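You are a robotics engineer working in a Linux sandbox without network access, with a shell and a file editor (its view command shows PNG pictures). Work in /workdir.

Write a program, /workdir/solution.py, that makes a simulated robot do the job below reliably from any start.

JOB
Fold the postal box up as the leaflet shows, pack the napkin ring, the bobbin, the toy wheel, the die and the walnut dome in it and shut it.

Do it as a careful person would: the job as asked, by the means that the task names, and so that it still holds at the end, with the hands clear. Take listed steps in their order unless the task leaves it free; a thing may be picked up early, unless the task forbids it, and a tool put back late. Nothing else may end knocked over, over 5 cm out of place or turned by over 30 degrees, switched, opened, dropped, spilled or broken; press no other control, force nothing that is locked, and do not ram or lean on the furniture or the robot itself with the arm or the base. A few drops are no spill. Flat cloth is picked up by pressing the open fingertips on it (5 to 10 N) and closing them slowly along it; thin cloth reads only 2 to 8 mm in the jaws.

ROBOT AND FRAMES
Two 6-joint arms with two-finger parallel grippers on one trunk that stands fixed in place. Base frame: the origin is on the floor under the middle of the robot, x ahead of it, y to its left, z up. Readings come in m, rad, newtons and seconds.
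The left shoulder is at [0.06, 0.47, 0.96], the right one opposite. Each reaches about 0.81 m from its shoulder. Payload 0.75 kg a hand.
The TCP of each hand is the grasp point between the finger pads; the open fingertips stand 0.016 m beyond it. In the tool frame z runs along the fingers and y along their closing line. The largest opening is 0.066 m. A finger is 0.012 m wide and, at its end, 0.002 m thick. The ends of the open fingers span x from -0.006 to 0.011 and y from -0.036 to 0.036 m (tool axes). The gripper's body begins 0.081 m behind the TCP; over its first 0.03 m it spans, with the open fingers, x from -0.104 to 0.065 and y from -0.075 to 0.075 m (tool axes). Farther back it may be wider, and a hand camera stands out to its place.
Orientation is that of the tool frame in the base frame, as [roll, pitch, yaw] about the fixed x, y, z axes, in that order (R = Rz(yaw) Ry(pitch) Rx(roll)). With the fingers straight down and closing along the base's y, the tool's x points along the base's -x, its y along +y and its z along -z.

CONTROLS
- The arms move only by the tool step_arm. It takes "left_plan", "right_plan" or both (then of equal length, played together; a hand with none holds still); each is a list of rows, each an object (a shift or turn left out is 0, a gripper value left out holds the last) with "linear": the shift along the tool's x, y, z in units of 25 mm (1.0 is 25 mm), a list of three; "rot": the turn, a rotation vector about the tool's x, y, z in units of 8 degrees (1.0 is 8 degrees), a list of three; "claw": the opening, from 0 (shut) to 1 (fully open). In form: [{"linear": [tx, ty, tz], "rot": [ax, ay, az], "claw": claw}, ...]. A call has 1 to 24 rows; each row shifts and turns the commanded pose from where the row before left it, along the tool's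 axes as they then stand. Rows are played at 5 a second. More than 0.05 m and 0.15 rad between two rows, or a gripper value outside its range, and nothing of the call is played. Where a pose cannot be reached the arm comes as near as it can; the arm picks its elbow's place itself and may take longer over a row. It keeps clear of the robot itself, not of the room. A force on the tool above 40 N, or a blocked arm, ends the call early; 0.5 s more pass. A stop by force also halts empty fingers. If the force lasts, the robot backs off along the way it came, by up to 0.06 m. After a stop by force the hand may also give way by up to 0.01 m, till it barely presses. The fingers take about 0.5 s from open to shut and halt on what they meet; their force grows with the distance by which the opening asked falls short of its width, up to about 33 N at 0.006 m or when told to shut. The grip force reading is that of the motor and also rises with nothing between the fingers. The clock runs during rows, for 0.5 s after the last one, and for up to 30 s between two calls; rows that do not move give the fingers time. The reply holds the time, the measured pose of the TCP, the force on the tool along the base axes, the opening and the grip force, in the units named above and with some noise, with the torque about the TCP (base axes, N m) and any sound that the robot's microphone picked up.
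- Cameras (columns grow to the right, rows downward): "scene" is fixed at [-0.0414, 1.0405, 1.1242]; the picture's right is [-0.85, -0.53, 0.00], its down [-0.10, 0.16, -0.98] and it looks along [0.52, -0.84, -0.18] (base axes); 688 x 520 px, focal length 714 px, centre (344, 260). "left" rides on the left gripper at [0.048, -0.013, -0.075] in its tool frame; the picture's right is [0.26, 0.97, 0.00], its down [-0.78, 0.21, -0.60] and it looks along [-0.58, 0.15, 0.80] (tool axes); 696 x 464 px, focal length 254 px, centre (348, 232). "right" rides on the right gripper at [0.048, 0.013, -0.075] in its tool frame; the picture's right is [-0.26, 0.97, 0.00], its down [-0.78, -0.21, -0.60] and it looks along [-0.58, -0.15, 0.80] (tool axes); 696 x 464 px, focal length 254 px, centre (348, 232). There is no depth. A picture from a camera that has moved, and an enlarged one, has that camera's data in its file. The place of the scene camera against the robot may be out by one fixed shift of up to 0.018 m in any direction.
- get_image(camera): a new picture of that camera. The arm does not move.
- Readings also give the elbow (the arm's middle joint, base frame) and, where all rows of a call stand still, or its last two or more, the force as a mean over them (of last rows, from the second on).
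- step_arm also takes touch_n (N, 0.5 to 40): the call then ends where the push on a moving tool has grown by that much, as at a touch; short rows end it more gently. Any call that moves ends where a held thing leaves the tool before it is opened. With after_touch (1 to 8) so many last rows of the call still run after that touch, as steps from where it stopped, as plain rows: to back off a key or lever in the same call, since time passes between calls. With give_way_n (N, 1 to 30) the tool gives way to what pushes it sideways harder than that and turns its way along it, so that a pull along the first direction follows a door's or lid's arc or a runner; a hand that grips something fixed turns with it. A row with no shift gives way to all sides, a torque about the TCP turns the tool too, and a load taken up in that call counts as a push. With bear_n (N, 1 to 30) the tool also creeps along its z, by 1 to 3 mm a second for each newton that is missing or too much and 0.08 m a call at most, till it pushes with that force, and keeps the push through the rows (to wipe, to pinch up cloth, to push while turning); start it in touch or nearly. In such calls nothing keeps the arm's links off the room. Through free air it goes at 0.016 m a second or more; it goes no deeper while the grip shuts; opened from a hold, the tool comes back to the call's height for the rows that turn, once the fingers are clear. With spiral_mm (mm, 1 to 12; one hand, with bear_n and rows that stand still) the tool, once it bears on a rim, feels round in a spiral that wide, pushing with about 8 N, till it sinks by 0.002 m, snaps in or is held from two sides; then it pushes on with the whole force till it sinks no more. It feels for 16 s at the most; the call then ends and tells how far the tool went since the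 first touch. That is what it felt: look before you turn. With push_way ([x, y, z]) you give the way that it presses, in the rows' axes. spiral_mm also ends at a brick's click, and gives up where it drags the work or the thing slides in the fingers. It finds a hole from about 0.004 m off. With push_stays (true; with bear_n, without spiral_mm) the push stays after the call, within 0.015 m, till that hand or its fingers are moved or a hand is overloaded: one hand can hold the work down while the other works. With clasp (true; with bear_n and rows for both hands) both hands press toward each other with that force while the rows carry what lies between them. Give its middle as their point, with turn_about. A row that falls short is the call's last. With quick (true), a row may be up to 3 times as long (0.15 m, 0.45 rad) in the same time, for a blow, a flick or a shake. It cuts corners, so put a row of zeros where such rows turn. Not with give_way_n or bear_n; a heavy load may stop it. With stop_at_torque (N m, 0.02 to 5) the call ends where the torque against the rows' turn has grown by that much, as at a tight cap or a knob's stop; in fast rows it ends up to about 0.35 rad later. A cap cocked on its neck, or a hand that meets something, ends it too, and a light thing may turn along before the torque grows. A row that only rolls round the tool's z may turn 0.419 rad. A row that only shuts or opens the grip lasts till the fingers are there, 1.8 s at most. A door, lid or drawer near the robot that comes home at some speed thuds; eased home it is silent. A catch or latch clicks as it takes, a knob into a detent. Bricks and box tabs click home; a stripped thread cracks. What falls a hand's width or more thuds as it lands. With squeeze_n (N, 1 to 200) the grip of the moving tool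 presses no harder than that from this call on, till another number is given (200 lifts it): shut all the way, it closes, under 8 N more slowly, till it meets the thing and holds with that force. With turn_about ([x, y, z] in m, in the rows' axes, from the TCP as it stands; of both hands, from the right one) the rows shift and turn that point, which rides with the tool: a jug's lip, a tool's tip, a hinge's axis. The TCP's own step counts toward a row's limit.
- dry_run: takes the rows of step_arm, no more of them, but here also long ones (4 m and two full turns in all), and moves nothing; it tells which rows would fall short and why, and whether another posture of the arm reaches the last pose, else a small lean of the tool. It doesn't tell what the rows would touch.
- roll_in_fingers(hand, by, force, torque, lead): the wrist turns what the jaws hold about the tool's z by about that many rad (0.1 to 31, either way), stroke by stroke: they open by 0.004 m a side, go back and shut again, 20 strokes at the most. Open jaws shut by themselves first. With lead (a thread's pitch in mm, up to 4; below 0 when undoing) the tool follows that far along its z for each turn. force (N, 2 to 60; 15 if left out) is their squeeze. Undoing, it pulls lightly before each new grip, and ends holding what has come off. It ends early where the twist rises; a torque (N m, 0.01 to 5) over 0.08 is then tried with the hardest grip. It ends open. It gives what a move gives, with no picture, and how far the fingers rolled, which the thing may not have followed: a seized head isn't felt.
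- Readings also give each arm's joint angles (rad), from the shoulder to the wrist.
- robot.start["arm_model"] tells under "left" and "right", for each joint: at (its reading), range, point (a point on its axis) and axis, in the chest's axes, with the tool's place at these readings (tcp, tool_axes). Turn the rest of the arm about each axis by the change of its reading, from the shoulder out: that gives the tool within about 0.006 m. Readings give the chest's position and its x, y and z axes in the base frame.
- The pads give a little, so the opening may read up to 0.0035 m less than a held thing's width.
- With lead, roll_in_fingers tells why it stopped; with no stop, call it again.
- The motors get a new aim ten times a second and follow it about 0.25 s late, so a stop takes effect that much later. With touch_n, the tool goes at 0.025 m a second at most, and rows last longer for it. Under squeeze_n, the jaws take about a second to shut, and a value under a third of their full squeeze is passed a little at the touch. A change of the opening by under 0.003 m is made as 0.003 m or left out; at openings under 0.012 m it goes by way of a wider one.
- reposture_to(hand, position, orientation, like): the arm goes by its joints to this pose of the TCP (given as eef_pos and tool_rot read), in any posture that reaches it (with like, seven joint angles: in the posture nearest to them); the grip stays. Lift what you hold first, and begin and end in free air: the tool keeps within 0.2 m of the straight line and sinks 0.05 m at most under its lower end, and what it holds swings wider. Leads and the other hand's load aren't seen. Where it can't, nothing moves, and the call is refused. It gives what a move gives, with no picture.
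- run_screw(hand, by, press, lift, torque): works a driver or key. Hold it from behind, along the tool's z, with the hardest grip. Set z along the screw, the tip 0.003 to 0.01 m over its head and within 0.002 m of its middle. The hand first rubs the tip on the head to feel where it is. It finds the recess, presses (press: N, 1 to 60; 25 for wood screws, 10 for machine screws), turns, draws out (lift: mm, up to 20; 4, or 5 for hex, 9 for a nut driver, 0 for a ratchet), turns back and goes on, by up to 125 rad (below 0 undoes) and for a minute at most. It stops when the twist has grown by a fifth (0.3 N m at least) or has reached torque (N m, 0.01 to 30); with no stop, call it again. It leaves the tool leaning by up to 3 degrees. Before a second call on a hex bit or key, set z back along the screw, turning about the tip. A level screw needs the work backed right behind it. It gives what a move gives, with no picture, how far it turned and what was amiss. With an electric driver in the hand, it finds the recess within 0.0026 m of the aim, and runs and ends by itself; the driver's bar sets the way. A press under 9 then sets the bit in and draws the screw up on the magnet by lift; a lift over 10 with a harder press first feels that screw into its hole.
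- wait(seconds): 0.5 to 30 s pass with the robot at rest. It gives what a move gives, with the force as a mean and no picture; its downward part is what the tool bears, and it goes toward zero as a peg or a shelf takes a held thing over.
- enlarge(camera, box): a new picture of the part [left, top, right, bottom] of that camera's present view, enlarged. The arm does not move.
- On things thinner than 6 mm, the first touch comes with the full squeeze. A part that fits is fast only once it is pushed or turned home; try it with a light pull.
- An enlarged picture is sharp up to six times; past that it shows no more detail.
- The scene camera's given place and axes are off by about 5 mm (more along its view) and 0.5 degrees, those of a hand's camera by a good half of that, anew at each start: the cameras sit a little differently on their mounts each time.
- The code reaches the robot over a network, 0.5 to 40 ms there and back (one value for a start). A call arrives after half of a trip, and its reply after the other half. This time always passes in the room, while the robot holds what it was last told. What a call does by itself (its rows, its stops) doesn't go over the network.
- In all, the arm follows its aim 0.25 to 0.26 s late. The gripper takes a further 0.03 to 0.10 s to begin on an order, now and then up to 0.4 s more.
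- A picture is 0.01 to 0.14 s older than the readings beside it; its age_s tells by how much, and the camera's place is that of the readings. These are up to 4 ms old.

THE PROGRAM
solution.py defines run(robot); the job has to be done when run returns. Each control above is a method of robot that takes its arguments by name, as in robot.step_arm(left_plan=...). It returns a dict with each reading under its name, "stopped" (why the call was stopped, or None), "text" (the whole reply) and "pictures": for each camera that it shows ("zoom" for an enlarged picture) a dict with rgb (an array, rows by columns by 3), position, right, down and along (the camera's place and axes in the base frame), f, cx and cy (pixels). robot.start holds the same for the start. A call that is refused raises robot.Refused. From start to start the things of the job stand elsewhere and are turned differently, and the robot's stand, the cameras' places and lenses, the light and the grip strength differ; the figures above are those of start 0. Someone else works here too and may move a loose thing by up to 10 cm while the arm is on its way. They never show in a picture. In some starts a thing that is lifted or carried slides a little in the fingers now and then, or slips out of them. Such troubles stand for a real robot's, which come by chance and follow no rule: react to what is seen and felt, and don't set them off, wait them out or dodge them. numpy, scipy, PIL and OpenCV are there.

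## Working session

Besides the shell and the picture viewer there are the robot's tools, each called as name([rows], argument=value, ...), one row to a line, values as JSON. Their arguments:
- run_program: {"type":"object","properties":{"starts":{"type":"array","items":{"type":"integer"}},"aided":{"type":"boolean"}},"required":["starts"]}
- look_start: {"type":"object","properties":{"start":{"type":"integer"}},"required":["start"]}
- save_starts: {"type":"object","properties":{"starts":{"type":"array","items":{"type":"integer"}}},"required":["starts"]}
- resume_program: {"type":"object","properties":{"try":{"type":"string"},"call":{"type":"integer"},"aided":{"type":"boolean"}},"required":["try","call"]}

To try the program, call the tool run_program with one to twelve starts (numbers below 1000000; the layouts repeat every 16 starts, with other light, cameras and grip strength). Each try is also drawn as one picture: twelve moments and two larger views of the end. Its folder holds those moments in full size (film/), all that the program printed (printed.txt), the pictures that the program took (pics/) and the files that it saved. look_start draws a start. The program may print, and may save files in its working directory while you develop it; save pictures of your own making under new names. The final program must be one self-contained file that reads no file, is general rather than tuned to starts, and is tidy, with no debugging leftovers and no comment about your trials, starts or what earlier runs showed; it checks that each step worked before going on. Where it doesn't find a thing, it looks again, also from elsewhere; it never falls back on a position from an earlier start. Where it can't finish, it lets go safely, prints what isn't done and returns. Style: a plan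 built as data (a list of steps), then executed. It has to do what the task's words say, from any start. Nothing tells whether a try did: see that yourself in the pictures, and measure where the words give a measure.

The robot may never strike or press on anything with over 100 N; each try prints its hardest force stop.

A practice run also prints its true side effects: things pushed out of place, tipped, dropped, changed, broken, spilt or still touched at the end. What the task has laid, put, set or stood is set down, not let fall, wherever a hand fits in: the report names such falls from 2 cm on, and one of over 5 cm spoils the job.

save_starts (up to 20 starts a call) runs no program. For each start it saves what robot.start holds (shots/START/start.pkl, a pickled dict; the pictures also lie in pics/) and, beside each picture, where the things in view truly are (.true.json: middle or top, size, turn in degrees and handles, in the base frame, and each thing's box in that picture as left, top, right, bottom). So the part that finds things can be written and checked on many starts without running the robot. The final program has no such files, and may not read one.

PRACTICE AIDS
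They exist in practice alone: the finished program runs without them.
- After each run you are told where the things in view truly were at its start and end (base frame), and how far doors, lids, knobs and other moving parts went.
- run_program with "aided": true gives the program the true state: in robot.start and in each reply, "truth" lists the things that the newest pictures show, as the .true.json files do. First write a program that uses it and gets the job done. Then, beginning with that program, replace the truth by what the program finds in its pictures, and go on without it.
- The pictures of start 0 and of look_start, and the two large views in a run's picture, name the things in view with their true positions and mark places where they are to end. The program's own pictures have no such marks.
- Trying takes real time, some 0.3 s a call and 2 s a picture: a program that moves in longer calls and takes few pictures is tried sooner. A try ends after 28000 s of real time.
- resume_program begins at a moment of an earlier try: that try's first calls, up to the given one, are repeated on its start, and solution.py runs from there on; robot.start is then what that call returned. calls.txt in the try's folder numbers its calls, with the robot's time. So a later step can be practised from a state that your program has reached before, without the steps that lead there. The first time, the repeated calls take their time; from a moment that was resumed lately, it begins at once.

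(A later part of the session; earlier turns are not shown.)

```bash
cd /workdir; cat src/c_vision.py src/d_arm.py
```

```text
# ---------------------------------------------------------------- pictures

def nominal_mount(hand):
    """Place and axes (right, down, along) of a hand camera in its tool frame."""
    s = 1 if hand == "right" else -1
    along = unit([-0.5772, -0.1528 * s, 0.8022])
    right = unit([-0.256 * s, 0.9667, 0])
    right = unit(right - along * (right @ along))
    return np.array([48.2, 12.7 * s, -75.0]) * MM, np.column_stack([right, cross(along, right), along])


def stated_camera(pic):
    U, _, V = np.linalg.svd(np.column_stack([pic["right"], pic["down"], pic["along"]]))
    return np.array(pic["position"], float), U @ V


def project(pic, c, R, pts):
    """Pixels and depths of points seen from a camera at c with axes R."""
    Y = (pts - c) @ R
    centre = np.array([pic["cx"], pic["cy"]]) - 0.5
    return centre + pic["f"] * Y[..., :2] / np.maximum(Y[..., 2:], 1e-4), Y[..., 2]


def profiles(image, px, normals, offsets):
    """Image values along short lines across an edge."""
    total = 0
    for side in (-1, 0, 1):
        start = px + side * normals[:, ::-1] * [1, -1]
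        mx, my = [(start[:, j, None] + normals[:, j, None] * offsets).astype("f4") for j in (0, 1)]
        total = total + cv2.remap(image, mx, my, cv2.INTER_CUBIC, borderMode=cv2.BORDER_REPLICATE)
    return total / 3


def image_normals(px, ahead, outside):
    t = ahead - px
    n = (t / np.linalg.norm(t, axis=1)[:, None])[:, ::-1] * [1, -1]
    return n * np.sign(((outside - px) * n).sum(1))[:, None]


def finger_outline(opening):
    """Points on the fingers' silhouette (tool frame), points just ahead of them, and points inside."""
    rows = []
    for s in (1, -1):
        a, a2, b, b2, c = (np.array([x, s * (opening / MM / 2 + y), z]) * MM for x, y, z in (
            (7.6, 2.77, 16), (15.13, 18.76, -21.1), (-2.08, 0.2, 16), (-20.83, 5.36, -36.1), (7.6, 0.2, 16)))
        for p, q, ts in ((a, a2, np.linspace(0.1, 1, 10)), (b, b2, np.linspace(0.1, 1, 10)),
                         (c, b, np.linspace(0.3, 0.7, 4))):
            rows += [(p + (q - p) * t, p + (q - p) * (t + 0.01), (a2 + b2 + b + c) / 4) for t in ts]
    return np.array(rows).transpose(1, 0, 2)


def fit_mount(pic, hand, opening):
    """Where the hand camera really sits, from the fingers in its picture; with the share that fitted."""
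    c0, R0 = nominal_mount(hand)
    pts, ahead, within = finger_outline(opening)
    grey = pic["rgb"].astype("f4").mean(2)

    def pixels(d, p):
        return project(pic, c0 + d[:3] * MM, R0 @ turn(d[3:] * 1e-3), p)[0]

    d = np.zeros(6)
    for reach in (18, 12, 6, 4, 3):
        px = pixels(d, pts)
        n = -image_normals(px, pixels(d, ahead), pixels(d, within))
        offsets = np.arange(-reach - 1, reach + 1.1, 0.25)
        values = profiles(grey, px, n, offsets)
        rise = (values[:, 8:] - values[:, :-8]) * (values[:, :-8] < 75)
        found = rise.max(1) > 20
        edge = px + n * offsets[4:-4][rise.argmax(1)][:, None]
        fit = least_squares(lambda x: np.r_[((pixels(x, pts) - edge) * n).sum(1) * found, x * 0.1], d,
                            loss="soft_l1" if reach > 6 else "cauchy", f_scale=2 if reach > 6 else 0.5)
        d = fit.x
    return (c0 + d[:3] * MM, R0 @ turn(d[3:] * 1e-3)), np.mean(found & (np.abs(fit.fun[:-6]) < 0.5))


def place_edges(frames, eye, which=slice(None)):
    """Edge points on the faces turned to the eye, with outward and face normals, and how squarely they are seen."""
    k = EDGE_PANEL[which]
    Rs = np.array([frames[name][0] for name in NAMES])[k]
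    pts = np.einsum("nij,nj->ni", Rs, EDGE_AT[which]) + np.array([frames[name][1] for name in NAMES])[k]
    sight = eye - pts
    facing = (sight * Rs[:, :, 2]).sum(1) / np.linalg.norm(sight, axis=1)
    pts += Rs[:, :, 2] * (np.sign(facing) * HALF)[:, None]
    return pts, np.einsum("nij,nj->ni", Rs, EDGE_OUT[which]), Rs[:, :, 2], np.abs(facing)


def unhidden(frames, eye, pts, own):
    """Which points no other panel hides from the eye."""
    free = np.ones(len(pts), bool)
    for k, name in enumerate(NAMES):
        R, t = frames[name]
        a, b = (pts - t) @ R, (eye - t) @ R
        s = (np.sign(b[2]) * HALF * 0.9 - a[:, 2]) / (b[2] - a[:, 2] + 1e-12)
        i = np.flatnonzero((s > 0) & (s < 1) & (own != k) & free)
        if len(i):
            free[i[inside(PANELS[name]["poly"], (a[i] + s[i, None] * (b - a[i]))[:, :2])]] = False
    return free


class View:
    """A picture prepared for fitting the card's edges."""

    def __init__(self, pic):
        self.pic = pic
        rgb = pic["rgb"].astype("f4")
        self.card = cv2.GaussianBlur(rgb[..., 0] - 0.5 * rgb[..., 2], (0, 0), 0.6)
        black = (rgb.max(2) < 75) & (rgb[..., 0] - rgb[..., 2] < 8 + 0.2 * rgb[..., 0])
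        black = cv2.morphologyEx(black.astype("u1"), cv2.MORPH_OPEN, np.ones((7, 7), "u1"))
        self.robot = cv2.dilate(black, np.ones((9, 9), "u1")).astype("f4")

    def edges(self, c, R, angles):
        """The edge points in sight: indices, pixels and outward normals in the picture."""
        frames = panel_frames(angles)
        pts, out, face, facing = place_edges(frames, c)
        px, depth = project(self.pic, c, R, pts)
        size = np.array(self.card.shape[::-1])
        i = np.flatnonzero((facing > 0.12) & (depth > 0.02) & (px > 4).all(1) & (px < size - 5).all(1))
        i = i[self.robot[px[i, 1].astype(int), px[i, 0].astype(int)] == 0]
        i = i[unhidden(frames, c, pts[i], EDGE_PANEL[i])]
        ahead = project(self.pic, c, R, pts[i] + np.cross(face[i], out[i]) * MM)[0]
        return i, px[i], image_normals(px[i], ahead, project(self.pic, c, R, pts[i] + out[i] * MM)[0])

    def steps(self, px, n, reach):
        """How strongly the card ends at each offset across the given edge points."""
        offsets = np.arange(-reach - 1, reach + 1.1, 0.25)
        values = profiles(self.card, px, n, offsets)
        offsets = offsets[4:-4]
        return offsets, (values[:, :-8] - values[:, 8:]) * (profiles(self.robot, px, n, offsets) < 0.5)

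    def fit(self, c, R, angles, free, prior, reaches):
        """Refine the camera's pose in the box frame and the free angles; prior is their covariance."""
        angles, x, info = dict(angles), np.zeros(len(prior)), np.linalg.inv(prior)
        for reach in reaches:
            i, px, n = self.edges(c, R, angles)
            if len(i) < 8:
                return None
            offsets, drop = self.steps(px, n, reach)
            j = (np.minimum(drop, 60) * np.exp(-0.72 * (offsets / reach) ** 2)).argmax(1)
            row = np.arange(len(j))
            for _ in range(10):
                on = drop[row, np.minimum(j + 1, len(offsets) - 1)] > drop[row, j]
                j = j + on - (~on & (drop[row, np.maximum(j - 1, 0)] > drop[row, j]))
            edge, trust = px + n * offsets[j][:, None], np.clip((drop[row, j] - 6) / 15, 0, 1)
            for _ in range(4):
                pts = place_edges(panel_frames(angles), c, i)[0]
                px, depth = project(self.pic, c, R, pts)
                miss = ((edge - px) * n).sum(1)
                slope = np.c_[n, -(n * ((pts - c) @ R)[:, :2]).sum(1) / depth] * (self.pic["f"] / depth)[:, None] @ R.T
                columns = [-slope, -np.cross(pts - c, slope)]
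                for name in free:
                    at, _, _, axis = crease(name, angles)
                    moved = np.isin(EDGE_PANEL[i], CARRIED[name])
                    columns.append(((np.cross(axis, pts - at) * slope).sum(1) * moved)[:, None])
                J = np.hstack(columns)
                weight = trust / (1 + (5 * miss / reach) ** 2) ** 2 / (1 + reach / 4) ** 2
                normal = J.T @ (J * weight[:, None]) + info
                d = np.linalg.solve(normal, J.T @ (weight * miss) - info @ x)
                x, c, R = x + d, c + d[:3], turn(d[3:6]) @ R
                for name, change in zip(free, d[6:]):
                    angles[name] = angles.get(name, 0.0) + change
        good = (np.abs(miss) < 1.2) & (trust > 0.3)
        return dict(c=c, R=R, angles=angles, x=x, cov=np.linalg.inv(normal), good=good, panel=EDGE_PANEL[i])


# ---------------------------------------------------------------- the arms

JOINTS = [0, 1, 3, 4, 5, 6]     # the six real joints among the seven readings
STIFFNESS = np.array([140, 265, 250, 55, 70, 10.4])             # N m / rad
DRAG = np.array([2, 20, 7, 3, 5, 3]) * 1e-3                     # lag of a joint that moves on, rad
PRESSED_DRAG = np.array([2, 10, 5, 3, 5, 3]) * 1e-3             # the same while a press takes the arm's weight
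PRESSED_BIAS = np.array([0, 16, -6, 0, 0, 0]) * 1e-3
OPEN = 0.066                    # largest opening
TIP = np.array([2.75, 0, 16]) * MM                              # between the fingertips, tool frame


def shoulder(hand):
    return np.array([0.06, 0.47 if hand == "left" else -0.47, 0.96])


def forward(hand, q):
    """TCP, tool axes and Jacobian at these joint angles."""
    s = -1 if hand == "left" else 1
    p, R, points, spin = shoulder(hand), np.eye(3), [], []
    links = ((0, 0, 0), (0.06, 0, 0.3), (0, 0, 0.3), (0, 0, 0), (0, 0, 0), (0, 0, 0.2))
    for angle, axis, link in zip(q, (s * UP, Y_, Y_, s * UP, Y_, s * UP), links):
        points.append(p)
        spin.append(R @ axis)
        R = R @ turn(axis * angle)
        p = p + R @ link
    return p, R, np.vstack([np.cross(spin, p - np.array(points)).T, np.array(spin).T])


def inverse(hand, p, R):
    """Joint angles (elbow up, wrist bent down) for tool poses; NaN where they are out of reach."""
    s = -1 if hand == "left" else 1
    w = p - 0.2 * R[..., 2] - shoulder(hand)
    r = np.hypot(w[..., 0], w[..., 1])
    far, upper, bend = np.hypot(r, w[..., 2]), np.hypot(0.06, 0.3), np.arctan2(0.06, 0.3)
    with np.errstate(invalid="ignore"):
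        lift = np.arctan2(r, w[..., 2]) - np.arccos((upper ** 2 + far ** 2 - 0.09) / (2 * upper * far)) - bend
        elbow = np.pi - np.arccos((upper ** 2 + 0.09 - far ** 2) / (0.6 * upper)) + bend
    waist = np.arctan2(w[..., 1], w[..., 0])
    cw, sw, ce, se = np.cos(waist), np.sin(waist), np.cos(lift + elbow), np.sin(lift + elbow)
    forearm = np.stack([np.stack(row, -1) for row in (
        (cw * ce, sw * ce, -se), (-sw, cw, 0 * cw), (cw * se, sw * se, ce))], -2)
    M = forearm @ R
    return np.stack([s * waist, lift, elbow, s * np.arctan2(M[..., 1, 2], M[..., 0, 2]),
                     np.arccos(np.clip(M[..., 2, 2], -1, 1)), s * np.arctan2(M[..., 2, 1], -M[..., 2, 0])], -1)


def pressing(J, lag):
    """The downward force that a lag of the three big joints stands for."""
    return -np.linalg.solve(J[:3, :3].T, (STIFFNESS * lag)[:3])[2]


class Arm:
    """One arm: its readings, its calibration, and moves that allow for its joints' friction."""

    def __init__(self, robot, hand, errors):
        self.robot, self.hand = robot, hand
        self.errors = errors    # joint offsets, tool shift, base shift, and what is left over near here
        self.read(robot.start)
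        sag = self.q[[1, 2, 4]].sum() - np.pi                   # the hand starts out told to point straight down
        self.command = forward(hand, (self.q - sag * np.array([0, 0.65, 0.3, 0, 0.05, 0])) * [1, 1, 1, 0, 1, 1])[:2]
        self.goal = self.q.copy()
        self.opening = OPEN
        self.sense = np.zeros(6)                                # the way that each joint last moved
        self.bias = np.array([0, -18, 0, 0, 0, 0]) * 1e-3       # lag that is left in free air
        self.trim = np.zeros(6)                                 # lag that is left under a press
        self.boost = 0.0                                        # force that a press has fallen short by
        self.travel = 0.0
        self.mount = nominal_mount(hand)

    def read(self, reply):
        h = self.hand
        R = Rotation.from_euler("xyz", reply[h + "_tool_rot"]).as_matrix()
        self.q = inverse(h, np.array(reply[h + "_eef_pos"]), R)
        joints = np.array(reply[h + "_joint angles"])[JOINTS]
        if not np.abs(self.q - joints).max() < 0.02:
            self.q = joints
        self.force = np.array(reply.get(h + "_mean force", reply[h + "_force"]))
        self.torque = np.array(reply[h + "_wrist_torque"])
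        self.width = reply[h + "_grip_width"]
        self.squeeze = reply[h + "_finger_force"]
        self.text = reply["text"]

    def pose(self, q=None):
        """Best estimate of the true TCP and tool axes."""
        e = self.errors
        p, R, _ = forward(self.hand, (self.q if q is None else q) + e[:6])
        return p + R @ e[6:9] + e[9:12] + e[12:15], turn(e[15:18]) @ R

    def tip(self, finger=0):
        """Where a fingertip (1 or -1 along the tool's y), or the point between them, is."""
        p, R = self.pose()
        return p + R @ (TIP + Y_ * finger * self.width / 2)

    def joints_for(self, p, R):
        e = self.errors
        R = turn(-e[15:18]) @ R
        return inverse(self.hand, p - R @ e[6:9] - e[9:12] - e[12:15], R) - e[:6]

    def rows(self, q, opening, force=0.0, finger=0, shove=np.zeros(3), quick=False):
        """Rows that lead on to these joint angles, with what friction and a press on a fingertip ask for."""
        change = q - self.goal
        self.sense = np.clip(self.sense + change / 0.002, -1, 1)
        self.travel += np.abs(change).max()
        self.goal = q
        aim = q + self.bias + DRAG * self.sense
        if force:
            _, R, J = forward(self.hand, q)
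            lever = R @ (TIP + Y_ * finger * self.width / 2)
            load = -J.T @ np.r_[UP, cross(lever, UP)] / STIFFNESS
            aim = q + self.bias + min(force / 14, 1) * PRESSED_BIAS + PRESSED_DRAG * self.sense + self.trim
            aim += load * force + load * (self.boost - pressing(J, self.trim)) * [1, 1, 1, 0, 0, 0]
            aim += J.T @ np.r_[shove, cross(lever, shove)] / STIFFNESS
        p, R, _ = forward(self.hand, aim)
        (p0, R0), rows = self.command, []
        shift, spin = p - p0, turn_of(R0.T @ R)
        n = int(max(np.linalg.norm(shift) / 0.049, np.linalg.norm(spin) / 0.145) / (3 if quick else 1)) + 1
        for k in range(n):
            rows.append({"linear": (R0.T @ shift / n / 0.025).tolist(), "rot": (spin / n / (8 * DEG)).tolist()})
            if opening != self.opening:
                rows[-1]["claw"] = float(np.clip((self.opening + (opening - self.opening) * (k + 1) / n) / OPEN, 0, 1))
            R0 = R0 @ turn(spin / n)
        self.command, self.opening = (p, R), opening
        return rows

    def play(self, path, **options):
        """Go through a list of aims. Card that leaves the fingers is no reason to stay stopped."""
        path = list(path)
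        while path:
            rows, ends = [], []
            while len(ends) < len(path) and len(rows) < 19:
                rows += self.rows(*path[len(ends)], quick=options.get("quick"))
                ends.append(len(rows))
            reply = self.robot.step_arm(**{self.hand + "_plan": rows}, **options)
            self.read(reply)
            done = len(ends)
            if reply["stopped"]:
                self.command, self.goal = forward(self.hand, self.q)[:2], self.q.copy()
                if "left the tool" not in reply["stopped"]:
                    raise Failed(f"the {self.hand} arm was {reply['stopped']}")
                row = re.search(r"row (\d+)", reply["stopped"])
                done, self.opening = np.searchsorted(ends, int(row[1]) if row else len(rows)), self.width
            del path[:done]

    def line(self, poses, opening, step, spin):
        """Joint angles and openings along straight lines through poses, each (p, R) or (p, R, opening)."""
        (p0, R0), o0, path = self.pose(self.goal), self.opening, []
        for p, R, *given in poses:
            o = given[0] if given else o0 if opening is None else opening
            w = turn_of(R0.T @ R)
            n = int(max(np.linalg.norm(p - p0) / step, np.linalg.norm(w) / spin)) + 1
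            for t in np.arange(1, n + 1) / n:
                q = self.joints_for(p0 + (p - p0) * t, R0 @ turn(w * t))
                if np.isnan(q).any():
                    raise Failed(f"out of the {self.hand} arm's reach")
                path.append((q, o if t == 1 else o0 + (o - o0) * t))
            p0, R0, o0 = p, R, o
        return path

    def learn(self, start):
        """After a move in free air, take the lag that is left into the joints' bias."""
        moved = (np.abs(self.q - start) > 0.004) & (np.abs(self.sense) == 1)
        self.bias += np.where(moved, 0.8, 0.5) * np.clip(self.goal - self.q, -0.03, 0.03)

    def move(self, poses, opening=None, step=6 * MM, spin=3 * DEG, rest=1, free=False, **options):
        """Go along straight lines through true tool poses."""
        start, path = self.q, self.line(poses, opening, step, spin)
        self.trim, self.boost = np.zeros(6), 0.0
        self.play(path + path[-1:] * rest, **options)
        if free:
            self.learn(start)

    def press(self, poses, force, finger=0, opening=None, step=6 * MM, spin=3 * DEG, shove=np.zeros(3), **options):
        """Go through poses while a fingertip bears down; what is amiss is made up for in the next call."""
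        if not self.trim.any():
            self.sense[1:3] = 0
        qs, openings = zip(*self.line(poses, opening, step, spin))
        if openings[-1] != self.opening:                        # the fingers answer a row sooner than the arm
            qs, openings = qs + qs[-1:], (self.opening,) + openings
        self.play([(q, o, force, finger, shove) for q, o in zip(qs, openings)], **options)
        self.adapt(force)

    def adapt(self, force):
        J, miss = forward(self.hand, self.q)[2], self.goal - self.q
        miss -= np.linalg.lstsq(J, np.eye(6)[2] * (J[2] @ miss), rcond=0.01)[0]
        self.trim = np.clip(self.trim + 0.6 * miss, -0.06, 0.06)
        self.boost = np.clip(self.boost + 0.6 * (force - self.force[2]), -14, 20)

    def swing(self, q, opening=None):
        """A move by the joints, in free air."""
        if np.isnan(q).any():
            raise Failed(f"out of the {self.hand} arm's reach")
        start, q0 = self.q, self.goal
        reach = np.abs(q - q0) * [1, 1, 1, 0.6, 0.6, 0.6]
        n = int(reach.max() / 0.07) + 1
        opening = self.opening if opening is None else opening
        ts = (1 - np.cos(np.pi * np.arange(1, n + 2) / (n + 1))) / 2
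        self.play([(q0 + (q - q0) * t, opening) for t in [*ts, 1]])
        self.learn(start)

    def settle(self, p, R, within=0.8 * MM, tries=3):
        """Come to rest at a pose in free air."""
        for _ in range(tries):
            self.move([(p, R)], free=True)
            now, axes_now = self.pose()
            if np.linalg.norm(now - p) < within and np.linalg.norm(turn_of(axes_now @ R.T)) < 0.7 * DEG:
                break

    def grip(self, opening, **options):
        rows = [{"linear": [0, 0, 0], "claw": opening / OPEN}, {"linear": [0, 0, 0]}]
        reply = self.robot.step_arm(**{self.hand + "_plan": rows}, **options)
        self.read(reply)
        self.opening = opening
        if reply["stopped"]:
            self.command, self.goal = forward(self.hand, self.q)[:2], self.q.copy()
```

```bash
cd /workdir; cat src/e_space.py; cat dev/exp.py
```

```text
# ---------------------------------------------------------------- room for the arms
# A solid is (centre, axes, half sizes, radius of its upright corners).

HAND_BLOCKS = [((-20, 20), (-75, 75), (88, 125)),               # x, y and distance from the fingertips, mm: rail,
               ((20, 65), (-25, 25), (88, 125)),                # hand camera,
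               ((-75, -20), (-35, 35), (100, 130)),             # bracket,
               ((-120, -75), (-30, 30), (110, 155)),            # its end
               ((-35, 35), (-35, 35), (125, 216))]              # and wrist


def block(low, high, R=np.eye(3), origin=np.zeros(3), corner=0.0):
    low, high = np.array(low, float), np.array(high, float)
    return origin + R @ (low + high) / 2, R, np.abs(high - low) / 2, corner


def hand_points(step):
    grids = [np.meshgrid(*[np.linspace(a, b, int(np.ceil((b - a) / step)) + 1) for a, b in spans])
             for spans in HAND_BLOCKS]
    return (np.vstack([np.stack(g, -1).reshape(-1, 3) for g in grids]) * [1, 1, -1] + [0, 0, 16]) * MM


BODY, CORNERS = hand_points(22), hand_points(76)
FINGERS = np.array([(x, s * y, 16 - h) for s in (1, -1) for h in range(0, 89, 8)
                    for x in (max(-21, -2 - 0.36 * h), 2.7, min(18, 7.6 + 0.2 * h))
                    for y in (0.1 * h + 0.01, min(25, 2.7 + 0.43 * h))]) * MM
ROBOT = [block((-0.3, -0.61, 0.78), (0.178, 0.61, 0.84))]
ROBOT += [block((-0.03, y - 0.09, 0.84), (0.15, y + 0.09, 0.93), corner=0.09) for y in (0.47, -0.47)]


def placed(pts, p, R):
    """Points of the tool frame at each of many tool poses."""
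    return p[..., None, :] + pts @ np.swapaxes(R, -1, -2)


def fingers_at(p, R, opening):
    return placed(FINGERS + np.sign(FINGERS) * Y_ * np.asarray(opening)[..., None, None] / 2, p, R)


def distance(pts, solids):
    """How far each point is from the nearest solid; below 0 inside one."""
    least = np.full(pts.shape[:-1], 1.0)
    for centre, R, half, corner in solids:
        x, y, z = np.moveaxis(np.abs((pts - centre) @ R) - half + [corner, corner, 0], -1, 0)
        level = np.hypot(np.maximum(x, 0), np.maximum(y, 0)) + np.minimum(np.maximum(x, y), 0) - corner
        least = np.minimum(least, np.maximum(level, z))
    return least


def hand_solids(p, R, opening):
    fingers = ((-21, 18), (-opening / MM / 2 - 22, opening / MM / 2 + 22), (30, 88))
    tips = ((-12, 13), (-opening / MM / 2 - 12, opening / MM / 2 + 12), (0, 30))
    return [block(*((np.array(spans).T * [1, 1, -1] + [0, 0, 16]) * MM), R, p)
            for spans in [*HAND_BLOCKS, fingers, tips]]


def panel_solids(angles, thick, skip=()):
    """The panels that stand off the table, in the box frame."""
    solids = []
    for name, (R, t) in panel_frames(angles).items():
        poly = PANELS[name]["poly"]
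        if name not in skip and (poly @ R[2, :2] + t[2]).max() > 6 * MM:
            solids.append(block((*poly.min(0), -thick), (*poly.max(0), thick), R, t))
    return solids


def link_points(hand, q, p, R):
    """Points along the middle of the forearm and the upper arm."""
    waist, lift = q[..., 0] * (-1 if hand == "left" else 1), q[..., 1]
    out = 0.06 * np.cos(lift) + 0.3 * np.sin(lift)
    elbow = np.stack([out * np.cos(waist), out * np.sin(waist), 0.3 * np.cos(lift) - 0.06 * np.sin(lift)], -1)
    wrist = p - 0.2 * R[..., 2] - shoulder(hand)
    pts = [elbow + (wrist - elbow) * t for t in np.linspace(0, 1, 7)] + [elbow * 0.8, elbow * 0.6]
    return shoulder(hand) + np.stack(pts, -2)


def joint_margin(q):
    """How far a run of postures stays from the joints' ends and from where the arm is straight, rad."""
    low, high = np.array([-2.9, -1.6, 0.42, -2.9, 0.22, -2.95]), np.array([2.9, 1.15, 2.9, 2.9, 2.1, 2.95])
    margin = (np.minimum(q - low, high - q) * [1, 2, 1, 1, 1, 1]).min((-1, -2))
    leap = np.abs(np.diff(q, axis=-2)).max((-1, -2), initial=0)
    return np.where(leap < 2.2, np.nan_to_num(margin, nan=-1), -1)


def tool_at(at, along, closing, finger=0, opening=0.0):
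    """The pose (p, R, opening) that puts a fingertip, or the point between the tips, at a place."""
    R = axes(np.array(along, float), np.array(closing, float))
    return np.array(at, float) - R @ (TIP + Y_ * finger * opening / 2), R, opening


def level(angle):
    return np.array([np.cos(angle), np.sin(angle), 0.0])


def leaning(angle, towards):
    """The direction of the fingers when the hand leans by an angle towards a level direction."""
    return -UP * np.cos(angle) - towards * np.sin(angle)


def raised(pose, by):
    return (pose[0] + UP * by, *pose[1:])


class Way:
    """One way to do a step with one hand: the poses it passes (box frame), its cost and its figures."""

    def __init__(self, hand, poses, cost, **figures):
        self.hand, self.cost = hand, cost
        self.p, self.R, self.opening = (np.array(part) for part in zip(*poses))
        self.__dict__.update(figures)

    def room(self, states, fingers=False):
        """The least gap to the table and to the card, which has the given angles at each pose."""
        gaps = []
        for p, R, opening, angles in zip(self.p, self.R, self.opening, states):
            body = placed(BODY, p, R)
            gaps += [body[:, 2].min() - 8 * MM, distance(body, panel_solids(angles, 8 * MM)).min() - 2 * MM]
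            if fingers:
                gaps.append(2 * (distance(fingers_at(p, R, opening), panel_solids(angles, HALF)).min() - 2 * MM))
        return min(gaps)

    def gap_to(self, other):
        """The least gap to another hand that stands at its last pose."""
        pts = np.concatenate([placed(CORNERS, self.p, self.R), fingers_at(self.p, self.R, self.opening)[:, ::5]], 1)
        mine = [s for pose in zip(self.p, self.R, self.opening) for s in hand_solids(*pose)]
        return min(distance(pts, hand_solids(other.p[-1], other.R[-1], other.opening[-1])).min(),
                   distance(placed(CORNERS, other.p[-1], other.R[-1]), mine).min())
# development harness: tracking filter + logging
import sys,pickle,glob
for f in sorted(glob.glob('/workdir/src/[a-d]_*.py')): exec(compile(open(f).read(),f,'exec'))
np.set_printoptions(linewidth=200,suppress=True)
LOCAL=np.r_[[.7*MM]*3,[.2*DEG]*3]
JL=[]
_play=Arm.play
def play(self,rows,**o):
    q0=self.q.copy()
    try: _play(self,rows,**o)
    finally: JL.append(dict(h=self.hand,q0=q0,q=self.q.copy(),goal=self.goal.copy(),cmd=inverse(self.hand,*self.command),sense=self.sense.copy(),T=self.torque.copy(),aim=rows[-1][1:],n=len(rows),F=self.force.copy()))
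Arm.play=play
class World:
    def __init__(s,robot):
        sys.stdout=open('out.txt','w',buffering=1)
        s.robot=robot; s.x=np.zeros(39); one=np.r_[np.array([.3,.6,.8,1,1.8,3.5])*DEG,[1*MM]*3,[2.5*MM]*3,LOCAL]
        s.P=np.diag(np.r_[one,one,.003,.003,.02]**2); s.arms={h:Arm(robot,h,s.x[18*k:18*k+18]) for k,h in enumerate(('left','right'))}
        s.ang={}; s.n=0; s.truth={t['name']:t for t in robot.start.get('truth',[])}; s.log=[]
        for h,a in s.arms.items():
            if h in robot.start['pictures']:
                m,g=fit_mount(robot.start['pictures'][h],h,a.width); a.mount=m; print(h,'mount',(m[0]*1e3).round(1),g)
        if s.truth: s.cheat()
    def cheat(s):
        t=s.truth['postal box']; s.x[36:]=t['centre'][0],t['centre'][1],(t['yaw']-90)*DEG
        for n in NAMES[1:]:
            if 'postal box '+n in s.truth: s.ang[n]=s.truth['postal box '+n]['now']*DEG
    def box(s): return np.array([s.x[36],s.x[37],TABLE+HALF]),turn(UP*s.x[38])
    def W(s,p,R): t,B=s.box(); return t+B@p,B@R
    def B(s,p,R): t,B=s.box(); return B.T@(p-t),B.T@R
    def moved(s,d=.005,a=.03): s.P[36:,36:]+=np.diag([d,d,a])**2
    def shot(s,cam,box=None):
        r=s.robot.enlarge(camera=cam,box=box) if box else s.robot.get_image(camera=cam)
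        s.now={t['name']:t for t in r.get('truth',[])}; s.truth.update(s.now)
        return r['pictures']['zoom' if box else cam]
    def tell(s):
        print('    TRUE',{k[11:]:round(t['now']) for k,t in s.now.items() if abs(t.get('now',0))>.6},[(t['centre'],t['yaw'],t['tilt']) for k,t in s.now.items() if k=='postal box'])
    def scene(s,at,half=.13,tag='s'):
        sc=s.robot.start['pictures']['scene'] if 'scene' in s.robot.start['pictures'] else s.__dict__.setdefault('sc',None) or s.shot('scene'); s.sc=sc
        px,z=project(sc,*stated_camera(sc),s.W(np.array(at)*MM,np.eye(3))[0]); r=half*sc['f']/z
        x0=int(np.clip(px[0]-r,0,688-2*r)); y0=int(np.clip(px[1]-r*.76,0,520-1.52*r))
        p=s.shot('scene',[x0,y0,int(x0+2*r),int(y0+1.51*r)]); s.n+=1; cv2.imwrite(f'v{s.n:03d}_{tag}.png',p['rgb'][...,::-1]); s.tell()
    def look(s,h,free=(),reaches=(16,10,6,4,3),asd=.3,tag='h',update=True):
        a=s.arms[h]; k=18*(h=='right'); pic=s.shot(h); v=View(pic)
        keep=np.exp(-a.travel/.7); a.travel=0; i=slice(k+12,k+18); s.x[i]*=keep; s.P[i]*=keep; s.P[:,i]*=keep; s.P[i,i]+=np.diag(LOCAL**2)*(1-keep**2)
        p,R=a.pose(); c=p+R@a.mount[0]; t,B=s.box(); H=np.zeros((6,39)); L=np.eye(6); L[:3,3:]=-skew(c-p)
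        H[:,k:k+6]=L@forward(h,a.q)[2]; H[:3,k+6:k+9]=R; H[:3,k+9:k+12]=np.eye(3); H[:,i]=L; H[0,36]=H[1,37]=H[5,38]=-1; H[:3,38]=-cross(UP,c-t)
        H=np.vstack([B.T@H[:3],B.T@H[3:]]); S=H@s.P@H.T+np.diag([.2*MM]*3+[.05*DEG]*3)**2
        prior=np.eye(6+len(free))*asd**2; prior[:6,:6]=S; c0,R0=s.B(c,R@a.mount[1])
        f=v.fit(c0,R0,s.ang,free,prior,reaches); s.n+=1
        s.log.append(dict(pic=pic,c=c0,R=R0,ang=dict(s.ang),free=free,prior=prior,truth=s.now,n=s.n))
        im=pic['rgb'].copy()
        if f:
            if update:
                G=s.P@H.T@np.linalg.inv(S); s.x+=G@f['x'][:6]; s.P-=G@(S-f['cov'][:6,:6])@G.T; s.ang=f['angles']
            print(f'  look {s.n}',len(f['good']),f['good'].mean().round(2),'dx',(f['x'][:3]*1e3).round(1),(f['x'][3:6]/DEG).round(1),'box',s.x[36:38].round(4),round(s.x[38]/DEG+90,1),{n:round(f['angles'][n]/DEG) for n in free})
            for q,g in zip(v.edges(f['c'],f['R'],f['angles'])[1],range(9999)): cv2.circle(im,tuple(np.round(q).astype(int)),1,(255,0,0),-1)
        cv2.imwrite(f'v{s.n:03d}_{tag}.png',im[...,::-1]); s.tell(); return f
    def rep(s,h,tag=''):
        a=s.arms[h]; p,R=s.B(*a.pose()); g,Rg=s.B(*a.pose(a.goal)); t,B=s.box()
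        print(tag,'tip',((p+R@TIP)*1e3).round(1),'err',((p-g)*1e3).round(1),(turn_of(R@Rg.T)/DEG).round(1),'F',(B.T@a.force).round(1),'T',(B.T@a.torque).round(2),'w',round(a.width*1e3,1),a.squeeze,[l for l in a.text.split('\n') if 'sound' in l or 'hear' in l or 'click' in l])
    def done(s): pickle.dump(JL,open('joints.pkl','wb')); pickle.dump(s.log,open('log.pkl','wb')); pickle.dump(s.state(),open('state.pkl','wb'))
    def state(s): return dict(x=s.x.copy(),P=s.P.copy(),ang=dict(s.ang),arms={h:{k:v for k,v in a.__dict__.items() if k not in('robot','errors')} for h,a in s.arms.items()})
    def restore(s,path):
        d=pickle.load(open(path,'rb')); s.x[:]=d['x']; s.P=d['P']; s.ang=d['ang']
        for h,a in s.arms.items(): a.__dict__.update(d['arms'][h])
def tool(at,z,y,finger=0,opening=0.):
    """pose with a fingertip (finger=+-1 along y) or the middle between the tips at a point"""
    R=axes(np.array(z,float),np.array(y,float)); return np.array(at,float)-R@(TIP+Y_*finger*opening/2),R
```

```bash
cd /workdir; cat dev/prim3.py dev/prim4.py dev/prim5.py
```

```text
from exp import *
LEN={'side':43,'wing':35,'flap':34,'inner wall':40,'front wall':43}
def length(n): return [v for k,v in LEN.items() if k in n][0]
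def needed(L,phi,d,t):
    e=np.array([np.cos(phi*DEG),np.sin(phi*DEG)]); n=np.array([e[1],-e[0]])
    Q=np.r_[np.linspace(0,L,200)[:,None]*e+1.5*n,[L*e-1.5*n]]-(-d,1.5)
    x=Q@(np.cos(t*DEG),np.sin(t*DEG)); h=Q@(-np.sin(t*DEG),np.cos(t*DEG))
    return (x-np.tan(5.5*DEG)*h)[h>=0].max()
class Lever:
    def __init__(s,w,name,along=0,flip=1,lean=0,h='right',see=None,free=None):
        s.w,s.h,s.a,s.name,s.flip,s.lean=w,h,w.arms[h],name,flip,lean; s.free=free or [name]
        at,s.out,s.up,s.axis=crease(name,w.ang); s.at=at+s.axis*along*MM; s.L=length(name); s.see=see; s.log=[]
    def pose(s,t,o,v,z=None):
        T=turn(s.axis*t*DEG); R=axes(T@-s.up,s.flip*(T@s.out))@turn(Y_*s.lean*DEG)
        z=1.5+max(0,2*np.sin(t*DEG))+4.8*abs(np.sin(s.lean*DEG)) if z is None else z
        return s.w.W(s.at+(s.out*v+s.up*z)*MM-R@(TIP-Y_*s.flip*o*MM/2),R)
    def tips(s):
        f=lambda k:(s.w.B(s.a.tip(k*s.flip),np.eye(3))[0]-s.at)/MM
        i,o=f(-1),f(1); return i@s.out,i@s.up,o@s.out,o@s.up,i@s.axis
    def note(s,tag,shot=False):
        a=s.a; i=s.tips(); T=(s.w.box()[1].T@a.torque)@s.axis; F=s.w.box()[1].T@a.force
        e=turn_of(a.pose()[1]@a.pose(a.goal)[1].T)/DEG
        print(f'   {tag}: in {i[0]:.1f} {i[1]-1.5:.1f} al {i[4]:.1f} out {i[2]:.1f} {i[3]+1.5:.1f} F {F@s.out:.0f} {F@s.axis:.0f} {F[2]:.0f} T {T:.2f} w {a.width/MM:.1f} S {a.squeeze:.0f} e {np.linalg.norm(e):.1f} b {a.boost:.0f}',[l for l in a.text.split('\n') if 'ound' in l] or '')
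        if shot and s.see: s.w.scene(*s.see)
        return i,T
    def hover(s,t,o,d,z):
        a,w=s.a,s.w; a.swing(a.joints_for(*s.pose(t,o,-d,z)),o*MM); w.look(s.h,free=s.free,reaches=(24,16,10,6,4,3))
    def land(s,t,o,d,N):
        a=s.a; a.move([s.pose(t,o,-d)],step=3*MM,rest=0); s.start=a.tip(-s.flip); a.press([s.pose(t,o,-d)],N-4,-s.flip); a.press([s.pose(t,o,-d)],N,-s.flip); return s.note('press')
    def leave(s,t,v,o=66,z=60):
        a,w=s.a,s.w; shift=a.tip(-s.flip)-s.start
        a.press([(*s.pose(t,o,v),o*MM)],8,-s.flip,squeeze_n=200); a.move([s.pose(t*.7,o,v,8),s.pose(0,o,v,z)],step=12*MM,spin=5*DEG); w.moved(.005,.02)
        w.look(s.h,free=s.free,reaches=(32,24,16,10,6,4,3)); print('  REST',{n:round(w.ang[n]/DEG) for n in s.free}); return w.ang[s.name]/DEG
    def pinch(s,first,end,N,S,d=20,z=60):
        a,w,L=s.a,s.w,s.L; o=min(66,L+d+5); d=o-L-5; t=-np.arcsin(2.3/o)/DEG
        print('PINCH',s.name,first,end,N,S,d); s.hover(t,o,d,z)
        a.move([s.pose(t,o,-d,14)],free=True); a.settle(*s.pose(t,o,-d,11),tries=2); w.look(s.h,free=s.free)
        i,T=s.land(t,o,d,N)
        for k in range(4*first):
            gap=i[3]-i[1]+3
            if T>-.4: t+=.6
            elif gap>1.3: t-=(gap-.8)/o/DEG
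            elif abs(a.force[2]-N)<3: break
            a.press([s.pose(t,o,-d)],N,-s.flip); i,T=s.note('adj')
        a.grip(0,squeeze_n=S); v=s.note('sq')[0][0]
        for ts in np.array_split(np.linspace(0,end,int(end/2.6)+1),int(end/7)+1):
            o=a.width/MM
            if o<L*.7: break
            a.press([s.pose(t,o,v) for t in ts],N,-s.flip); s.note(f'{ts[-1]:.0f}')
        w.shot(s.h); w.tell(); peak=w.now.get('postal box '+s.name,{}).get('now',0)
        w.ang[s.name]=max(w.ang.get(s.name,0),.6*(end*1.5-14)*DEG)
        return s.leave(ts[-1],v,z=z)
    def roll(s,end,N=20,S=14,T=26,hold=0):
        a,w,L=s.a,s.w,s.L; s.hover(0,66,min(L+5,61-L*np.cos(w.ang[s.name])),65); f0=w.ang[s.name]/DEG; d=min(L+5,61-L*np.cos(f0*DEG))
        print('ROLL',s.name,round(f0),end,round(d)); a.move([s.pose(0,66,-d,12)],free=True); d=-s.land(0,66,d,N)[0][0]
        f1=max(f0+20,T+np.arcsin(min(1,(L*np.sin(f0*DEG)+d*np.sin(T*DEG))/L))/DEG) if f0<50 else f0+30
        way=[(t,f) for t,f in zip(np.linspace(0,T,7),np.linspace(f0,f1,7))]+[(T-(f>140)*(f-140)*.2,f) for f in np.linspace(f1,end,9)[1:]]
        def at(t,f,pre=1): o=needed(L,f,d,t)-pre; return (*s.pose(t,o,-d),o*MM)
        for k in range(0,15,3):
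            a.press([at(*x) for x in way[k:k+3]],N,-s.flip,squeeze_n=S); s.note(f'{way[k+2][0]:.0f} {way[k+2][1]:.0f} o {a.opening*1e3:.1f}',k>=9)
        if hold: w.robot.wait(seconds=hold)
        r=.585*(end-14); w.ang[s.name]=r*DEG
        a.press([at(T,f,0) for f in np.linspace(end,r+10,5)[1:]],N*.7,-s.flip)
        return s.leave(T*.6,-d)
    def ladder(s,end):
        for k in range(7):
            f=s.w.ang.get(s.name,0)/DEG
            try:
                if f<3: s.pinch(1,16,27,16,16)
                elif f<22: s.pinch(0,40,20,11)
                elif f<.585*(end-14)-4: s.roll(min(end,140) if f<50 else end)
                else: return
            except Failed as e:
                print('FAILED',e); a=s.a; a.grip(.066,squeeze_n=200); p,R=a.pose(); a.move([(p+UP*.04,R)]); s.w.moved()
def drag(w,h,at,shift,y=(1,0,0),P=12):
    a=w.arms[h]; p,R=w.W(*tool(np.array([*at,1.5])*MM,-UP,y)); a.swing(a.joints_for(p+UP*.05,R),.004); w.look(h)
    a.move([(p,R)],rest=0); a.press([(p,R)],P); a.press([(p,R)],P); p0=a.pose()[0]
    for t in np.linspace(0,1,5)[1:]: a.press([(p+shift*t,R)],P,step=10*MM); w.rep(h,'dragged')
    p1=a.pose()[0]; a.move([(p1+UP*.1,R)],opening=.066); w.x[36:38]+=(p1-p0)[:2]; w.moved(.01,.03); print('hand moved',p1-p0); w.look(h,reaches=(48,32,32,24,16,10,6,4,3))
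def resume(robot,run):
    robot.start['pictures']={}
    w=World(robot); w.restore(glob.glob(f'/workdir/runs/{run}_*/state.pkl')[0]); return w
from prim3 import *
def truth(w,h,sync=True):
    w.shot(h); w.tell()
    if sync:
        for k,t in w.now.items():
            if k.startswith('postal box ') and 'now' in t: w.ang[k[11:]]=t['now']*DEG
            if k=='postal box' and t['tilt']<3:
                d=np.r_[t['centre'][:2],(t['yaw']-90)*DEG]
                if np.abs(d-w.x[36:]).max()>.012 or np.abs(d-w.x[36:])[:2].max()>.004: w.x[36:]=d; w.P[36:,:]=0; w.P[:,36:]=0; w.moved(.002,.01)
def sounds(a): return [l for l in a.text.split('\n') if re.search('ound|hear|click|thud',l)] or ''
def stuck(L,d,f0,t0,t):
    """flap angle when its edge keeps its place on the pad"""
    h=L*np.sin((f0-t0)*DEG)-d*np.sin(t0*DEG)
    return t+np.arcsin(np.clip((h+d*np.sin(t*DEG))/L,-1,1))/DEG
class Lev(Lever):
    def outer(s,t,o,v,z=-1.5):
        z+=4.8*abs(np.sin(s.lean*DEG)); return s.pose(t,o,v-o*np.cos(t*DEG),z-o*np.sin(t*DEG))
    def stroke(s,t0,end,N,S,f0,hold=0):
        a,L=s.a,s.L; a.grip(a.width-(9+8*(f0>3))*MM,squeeze_n=S); i=s.note('sq')[0]; v=i[0]; w0=a.width/MM
        d=w0-needed(L,f0,0,t0)
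        gap=lambda t:needed(L,stuck(L,d,f0,t0,t),d,t)
        t=t0
        way=[t0]
        while way[-1]<end: way.append(way[-1]+min(.3+.25*(way[-1]-t0),.8 if f0<3 else 1.4))
        for ts in np.split(np.array(way[1:]),[4,21] if f0<3 else [4,14,23]):
            off=a.width/MM-gap(t)
            a.press([(*s.pose(t,gap(t)+off,v),min(a.opening,(gap(t)+off-7)*MM)) for t in ts],N,-s.flip); t=ts[-1]; s.note(f'{t:.0f} exp {gap(t):.1f} {stuck(L,d,f0,t0,t):.0f}')
            if a.width/MM-gap(t)-off<-4.5: 
                p,R=a.pose(); a.move([(p+UP*.03,R)]); raise Failed('lost the edge')
        if hold: s.w.robot.wait(seconds=hold)
        truth(s.w,s.h,False)
        o=a.width/MM; a.opening=a.width+MM; v=s.tips()[0]
        a.press([(*s.pose(t,min(66,o+k),v),min(66,o+k)*MM) for k in (4,7.5)],14,-s.flip); s.note('open')
        return t,v,stuck(L,d,f0,t0,t)
    def lift(s,ends=((16,21,16),(40,20,12)),d=16,z=60,hold=0):
        a,w,L=s.a,s.w,s.L; o=min(66,L+d+8); d=o-L-8; f0=w.ang.get(s.name,0)/DEG
        print('LIFT',s.name); a.swing(a.joints_for(*s.outer(-6,o,L+3.2,z)),o*MM); w.look(s.h,free=s.free,reaches=(24,16,10,6,4,3))
        a.move([s.outer(-6,o,L+3.2,10)],free=True); a.settle(*s.outer(-6,o,L+3.2,8),tries=1); w.look(s.h,free=s.free)
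        a.move([s.outer(-6,o,L+3.2)],step=3*MM,rest=0); a.press([s.outer(-6,o,L+3.2)],8,s.flip); s.note('touch')
        a.grip((L+d)*MM); i=s.note('close')[0]
        t=-np.arcsin(3/(L+d))/DEG; N=ends[0][1]
        a.press([s.outer(t,L+d,i[2])],N-6,-s.flip*.3); s.note('both'); a.press([s.outer(t,L+d,i[2])],N,-s.flip*.6); s.note('press')
        for k,(end,N,S) in enumerate(ends):
            te,v,peak=s.stroke(t,end,N,S,f0,hold*(k==len(ends)-1)); f0=max(f0,.585*(peak-14)); t=0
            if k<len(ends)-1:
                a.press([(*s.pose(te/2,o,v),o*MM)],16,-s.flip,spin=4*DEG); a.press([s.pose(-1,o,v)],ends[k+1][1],-s.flip,spin=4*DEG); s.note('back')
        oo=a.opening/MM; a.move([s.pose(te,oo,v,12),(*s.pose(0,o,v,z),o*MM)],step=10*MM,spin=5*DEG); truth(w,s.h)
def held(w,name,uv,down,flip,ang):
    Rp,tp=panel_frames({**w.ang,**{k:v*DEG for k,v in ang.items()}})[name]
    R=axes(Rp@np.r_[down,0][:3],flip*Rp[:,2]); return w.W(Rp@np.r_[uv,0][:3]*MM+tp-R@TIP,R)
def face(w,h,name,along,flip=1,lean=0,t0=-35,t1=45,depth=18,hold=0,see=None,S=20):
    a=w.arms[h]; lv=Lever(w,name,along,flip,lean,h); L=lv.L; print('FACE',name)
    def at(t,o,v,z,f):
        T=turn(lv.axis*t*DEG); R=axes(T@-lv.up,flip*(T@lv.out))@turn(Y_*lean*DEG)
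        return w.W(lv.at+(lv.out*v+lv.up*z)*MM-R@(TIP+Y_*f*flip*o*MM/2),R)
    on=lambda t,s:at(t,0,-s*np.sin(t*DEG),s*np.cos(t*DEG),0)
    a.swing(a.joints_for(*at(t0,24,L+15,45,0)),.024); truth(w,h); w.look(h,free=[name],reaches=(32,24,16,10,6,4,3))
    f=w.ang[name]; E=np.array([L*np.cos(f),L*np.sin(f)]); z=np.array([np.sin(t0*DEG),-np.cos(t0*DEG)]); c=np.array([np.cos(t0*DEG),np.sin(t0*DEG)])
    lo=E+z*depth+c*4; lo=lo-z*max(0,(1.5-lo[1])/-z[1])
    a.move([at(t0,24,*(lo+(12,12)),1),at(t0,24,*lo,1)],step=4*MM); w.rep(h,'straddle')
    a.grip(0,squeeze_n=S); w.rep(h,'grip')
    m=w.B(a.tip(),np.eye(3))[0]-lv.at; s=m@lv.up/MM/np.cos(t0*DEG); dv=m@lv.out/MM+s*np.sin(t0*DEG); print('   s',s.round(1),'dv',dv.round(1))
    w.x[36:38]+=(w.box()[1]@lv.out*dv*MM)[:2]
    for ts in np.array_split(np.linspace(t0,t1,16),2):
        a.move([on(t,s) for t in ts],rest=0); w.rep(h,f'face {ts[-1]:.0f}')
    if see: w.scene(*see)
    if hold: w.robot.wait(seconds=hold)
    truth(w,h,False); r=.585*(t1+90-14)-90+8
    a.move([on(t,s) for t in np.linspace(t1,r,8)],spin=5*DEG)
    a.grip(.03,squeeze_n=200); a.move([on(r,90)],step=12*MM); w.moved(.004,.01); truth(w,h)
def shift(w,h,at,to,y=(0,-1,0)):
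    d=np.r_[np.array(to)-w.x[36:38],0]; drag(w,h,at,d/.95,y=y); truth(w,h)
class Counted:
    """counts the robot's calls so that a try can be resumed at a mark"""
    def __init__(s,robot,n=0): s.r=robot; s.n=n; s.start=robot.start; s.Refused=robot.Refused
    def __getattr__(s,k):
        def call(**o):
            s.n+=1; return getattr(s.r,k)(**o)
        return call
def mark(w):
    pickle.dump(w.state(),open(f'mark{w.robot.n}.pkl','wb')); print('MARK',w.robot.n)
def begin(robot,run=None,call=0):
    if run: robot.start['pictures']={}
    w=World(Counted(robot,call))
    if run: w.restore(glob.glob(f'/workdir/runs/{run}_*/mark{call}.pkl')[0])
    return w
def zoom(w,h,at,half=40,tag='z'):
    """hand camera close-up round a point of the tool frame (mm)"""
    a=w.arms[h]; Y=(np.array(at)*MM-a.mount[0])@a.mount[1]; px=np.array([348,232])+254*Y[:2]/Y[2]
    p=w.shot(h,[int(px[0]-half*1.5),int(px[1]-half),int(px[0]+half*1.5),int(px[1]+half)]); w.n+=1; cv2.imwrite(f'v{w.n:03d}_{tag}.png',p['rgb'][...,::-1]); w.tell()
def calibrate(w,h='right'):
    a=w.arms[h]
    for at,z,y in (((-.05,0,.16),(0,0,-1),(1,0,0)),((-.12,.03,.12),(.3,-.3,-1),(1,-1,0)),((-.2,0.03,.1),(0,-.3,-1),(0,-1,0)),((-.2,0.05,.08),(0,.3,-1),(0,-1,0))):
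        a.swing(a.joints_for(*w.W(*tool(at,z,y)))); w.look(h,reaches=(32,32,24,16,10,6,4,3))

def retry(w,f,n=4,h='right'):
    for k in range(n):
        try: return f()
        except Failed as e:
            print('FAILED',str(e)[:120]); a=w.arms[h]; p,R=a.pose(); a.move([(p+UP*.03,R)]); a.move([(p+UP*.06,R)],opening=.066); w.moved(); truth(w,h)
from prim4 import *
class Lev(Lev):
    def phi(s,tag):
        s.w.shot(s.h); n=s.w.now; f=n.get('postal box '+s.name,{}).get('now',np.nan)
        if s.name=='inner wall': f+=n['postal box wall top']['now']*47/40
        s.note(f'{tag} phi {f:.1f}')
    def down(s,o,v,N,z=60):
        a,w=s.a,s.w; t=-np.arcsin(3/o)/DEG
        a.swing(a.joints_for(*s.outer(t,o,v,z)),o*MM); w.look(s.h,free=s.free,reaches=(24,16,10,6,4,3)); truth(w,s.h)
        a.move([s.outer(t,o,v,10)],free=True); a.settle(*s.outer(t,o,v,8),tries=1)
        a.move([s.outer(t,o,v)],step=3*MM,rest=0); a.press([s.outer(t,o,v)],14,0)
        for k in range(3):
            a.press([s.outer(t,o,v)],N,-s.flip*.4)
            if abs(a.force[2]-N)<3: break
        s.note('press'); return t
    def off(s,t,z=60):
        a=s.a; o=a.width/MM; a.opening=a.width+MM; v=s.tips()[0]; o2=min(66,o+8)
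        a.press([(*s.pose(t,o2,v),o2*MM)],12,-s.flip)
        a.move([s.pose(t,o2,v,10),(*s.pose(0,66,v,z),.066)],step=10*MM,spin=5*DEG); truth(s.w,s.h)
    def pry(s,end,N=29,S=13,d=20,B=7):
        a,L=s.a,s.L; f0=s.w.ang.get(s.name,0)/DEG
        if s.name=='inner wall': f0+=s.w.ang.get('wall top',0)/DEG
        v=L*np.cos(f0*DEG)+4+2*np.sin(f0*DEG); o=min(66,v+d); print('PRY',s.name,round(f0),end)
        t=t0=s.down(o,v,N); d=o-v-1
        gap=lambda t:needed(L,stuck(L,d,f0,t0,t),d,t)
        a.grip((gap(t0)-10)*MM,squeeze_n=S); i=s.note('sq')[0]; v=i[0]; inward=-s.w.box()[1]@s.out
        way=[t0]
        while way[-1]<end: way.append(min(end,way[-1]+min(1+.25*(way[-1]-t0),3)))
        for ts in np.array_split(way[1:],len(way)//3):
            off=a.width/MM-gap(t); c=min(a.opening,(gap(ts[-1])+off-7)*MM); c=a.opening if a.opening-c<1e-4 else min(c,a.opening-3.1*MM)
            a.play([(a.joints_for(*s.pose(x,gap(x)+off,v)),c,N,-s.flip,inward*B*min(1,(x-t0)/3)) for x in ts],squeeze_n=S if t<14 else S-1.5); a.adapt(N); t=ts[-1]
            s.note(f'{t:.0f} exp {gap(t)+off:.1f} {stuck(L,d,f0,t0,t):.0f}')
            if a.width/MM-gap(t)-off<-4.5 or a.squeeze<3: print('LOST'); break
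        s.phi('end'); s.off(t)
    def roll(s,end,N=26,S=16,T=40,hold=0):
        a,w,L=s.a,s.w,s.L; f0=w.ang[s.name]/DEG; v=L*np.cos(f0*DEG)+5; o=min(66,v+L+8); print('ROLL',s.name,round(f0),end)
        t0=s.down(o,v,N-6); d=-s.tips()[0]
        T=min(T,np.arcsin(min(1,(L-15)/d))/DEG) if end>145 else T
        f1=min(end-15,T+65)
        way=[(t0+(T-t0)*k,f0+(f1-f0)*k**.8) for k in np.linspace(0,1,13)[1:]]+[(T-(f>140)*(f-140)*.2,f) for f in np.linspace(f1,end,7)[1:]]
        def at(t,f,pre=3.5): o=needed(L,f,d,t); return (*s.pose(t,o-pre/3,-d),(o-pre)*MM)
        for k in range(0,18,3):
            a.press([at(*x) for x in way[k:k+3]],N,-s.flip,squeeze_n=S,spin=5*DEG); s.phi(f'{way[k+2][0]:.0f} {way[k+2][1]:.0f} o {a.opening*1e3:.1f}')
        if hold: w.robot.wait(seconds=hold)
        r=.585*(end-14); w.ang[s.name]=r*DEG
        a.press([at(T,f,0) for f in np.linspace(end,r+10,5)[1:]],N*.6,-s.flip); s.off(T)
    def ladder(s,end,n=5):
        for k in range(n):
            f=(s.w.ang.get(s.name,0)+(s.name=='inner wall')*s.w.ang.get('wall top',0))/DEG
            try:
                if f<3 and s.name!='inner wall': s.pry(15)
                elif f<24: s.pry(40,N=25,S=11,B=3)
                elif f<.585*(end-14)-3: s.roll(min(end,125) if f<55 else end)
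                else: return
                mark(s.w)
            except Failed as e:
                print('FAILED',str(e)[:100]); a=s.a; p,R=a.pose(); a.move([(p+UP*.02,R)]); a.move([(p+UP*.06,R)],opening=.066); s.w.moved(); truth(s.w,s.h)
```

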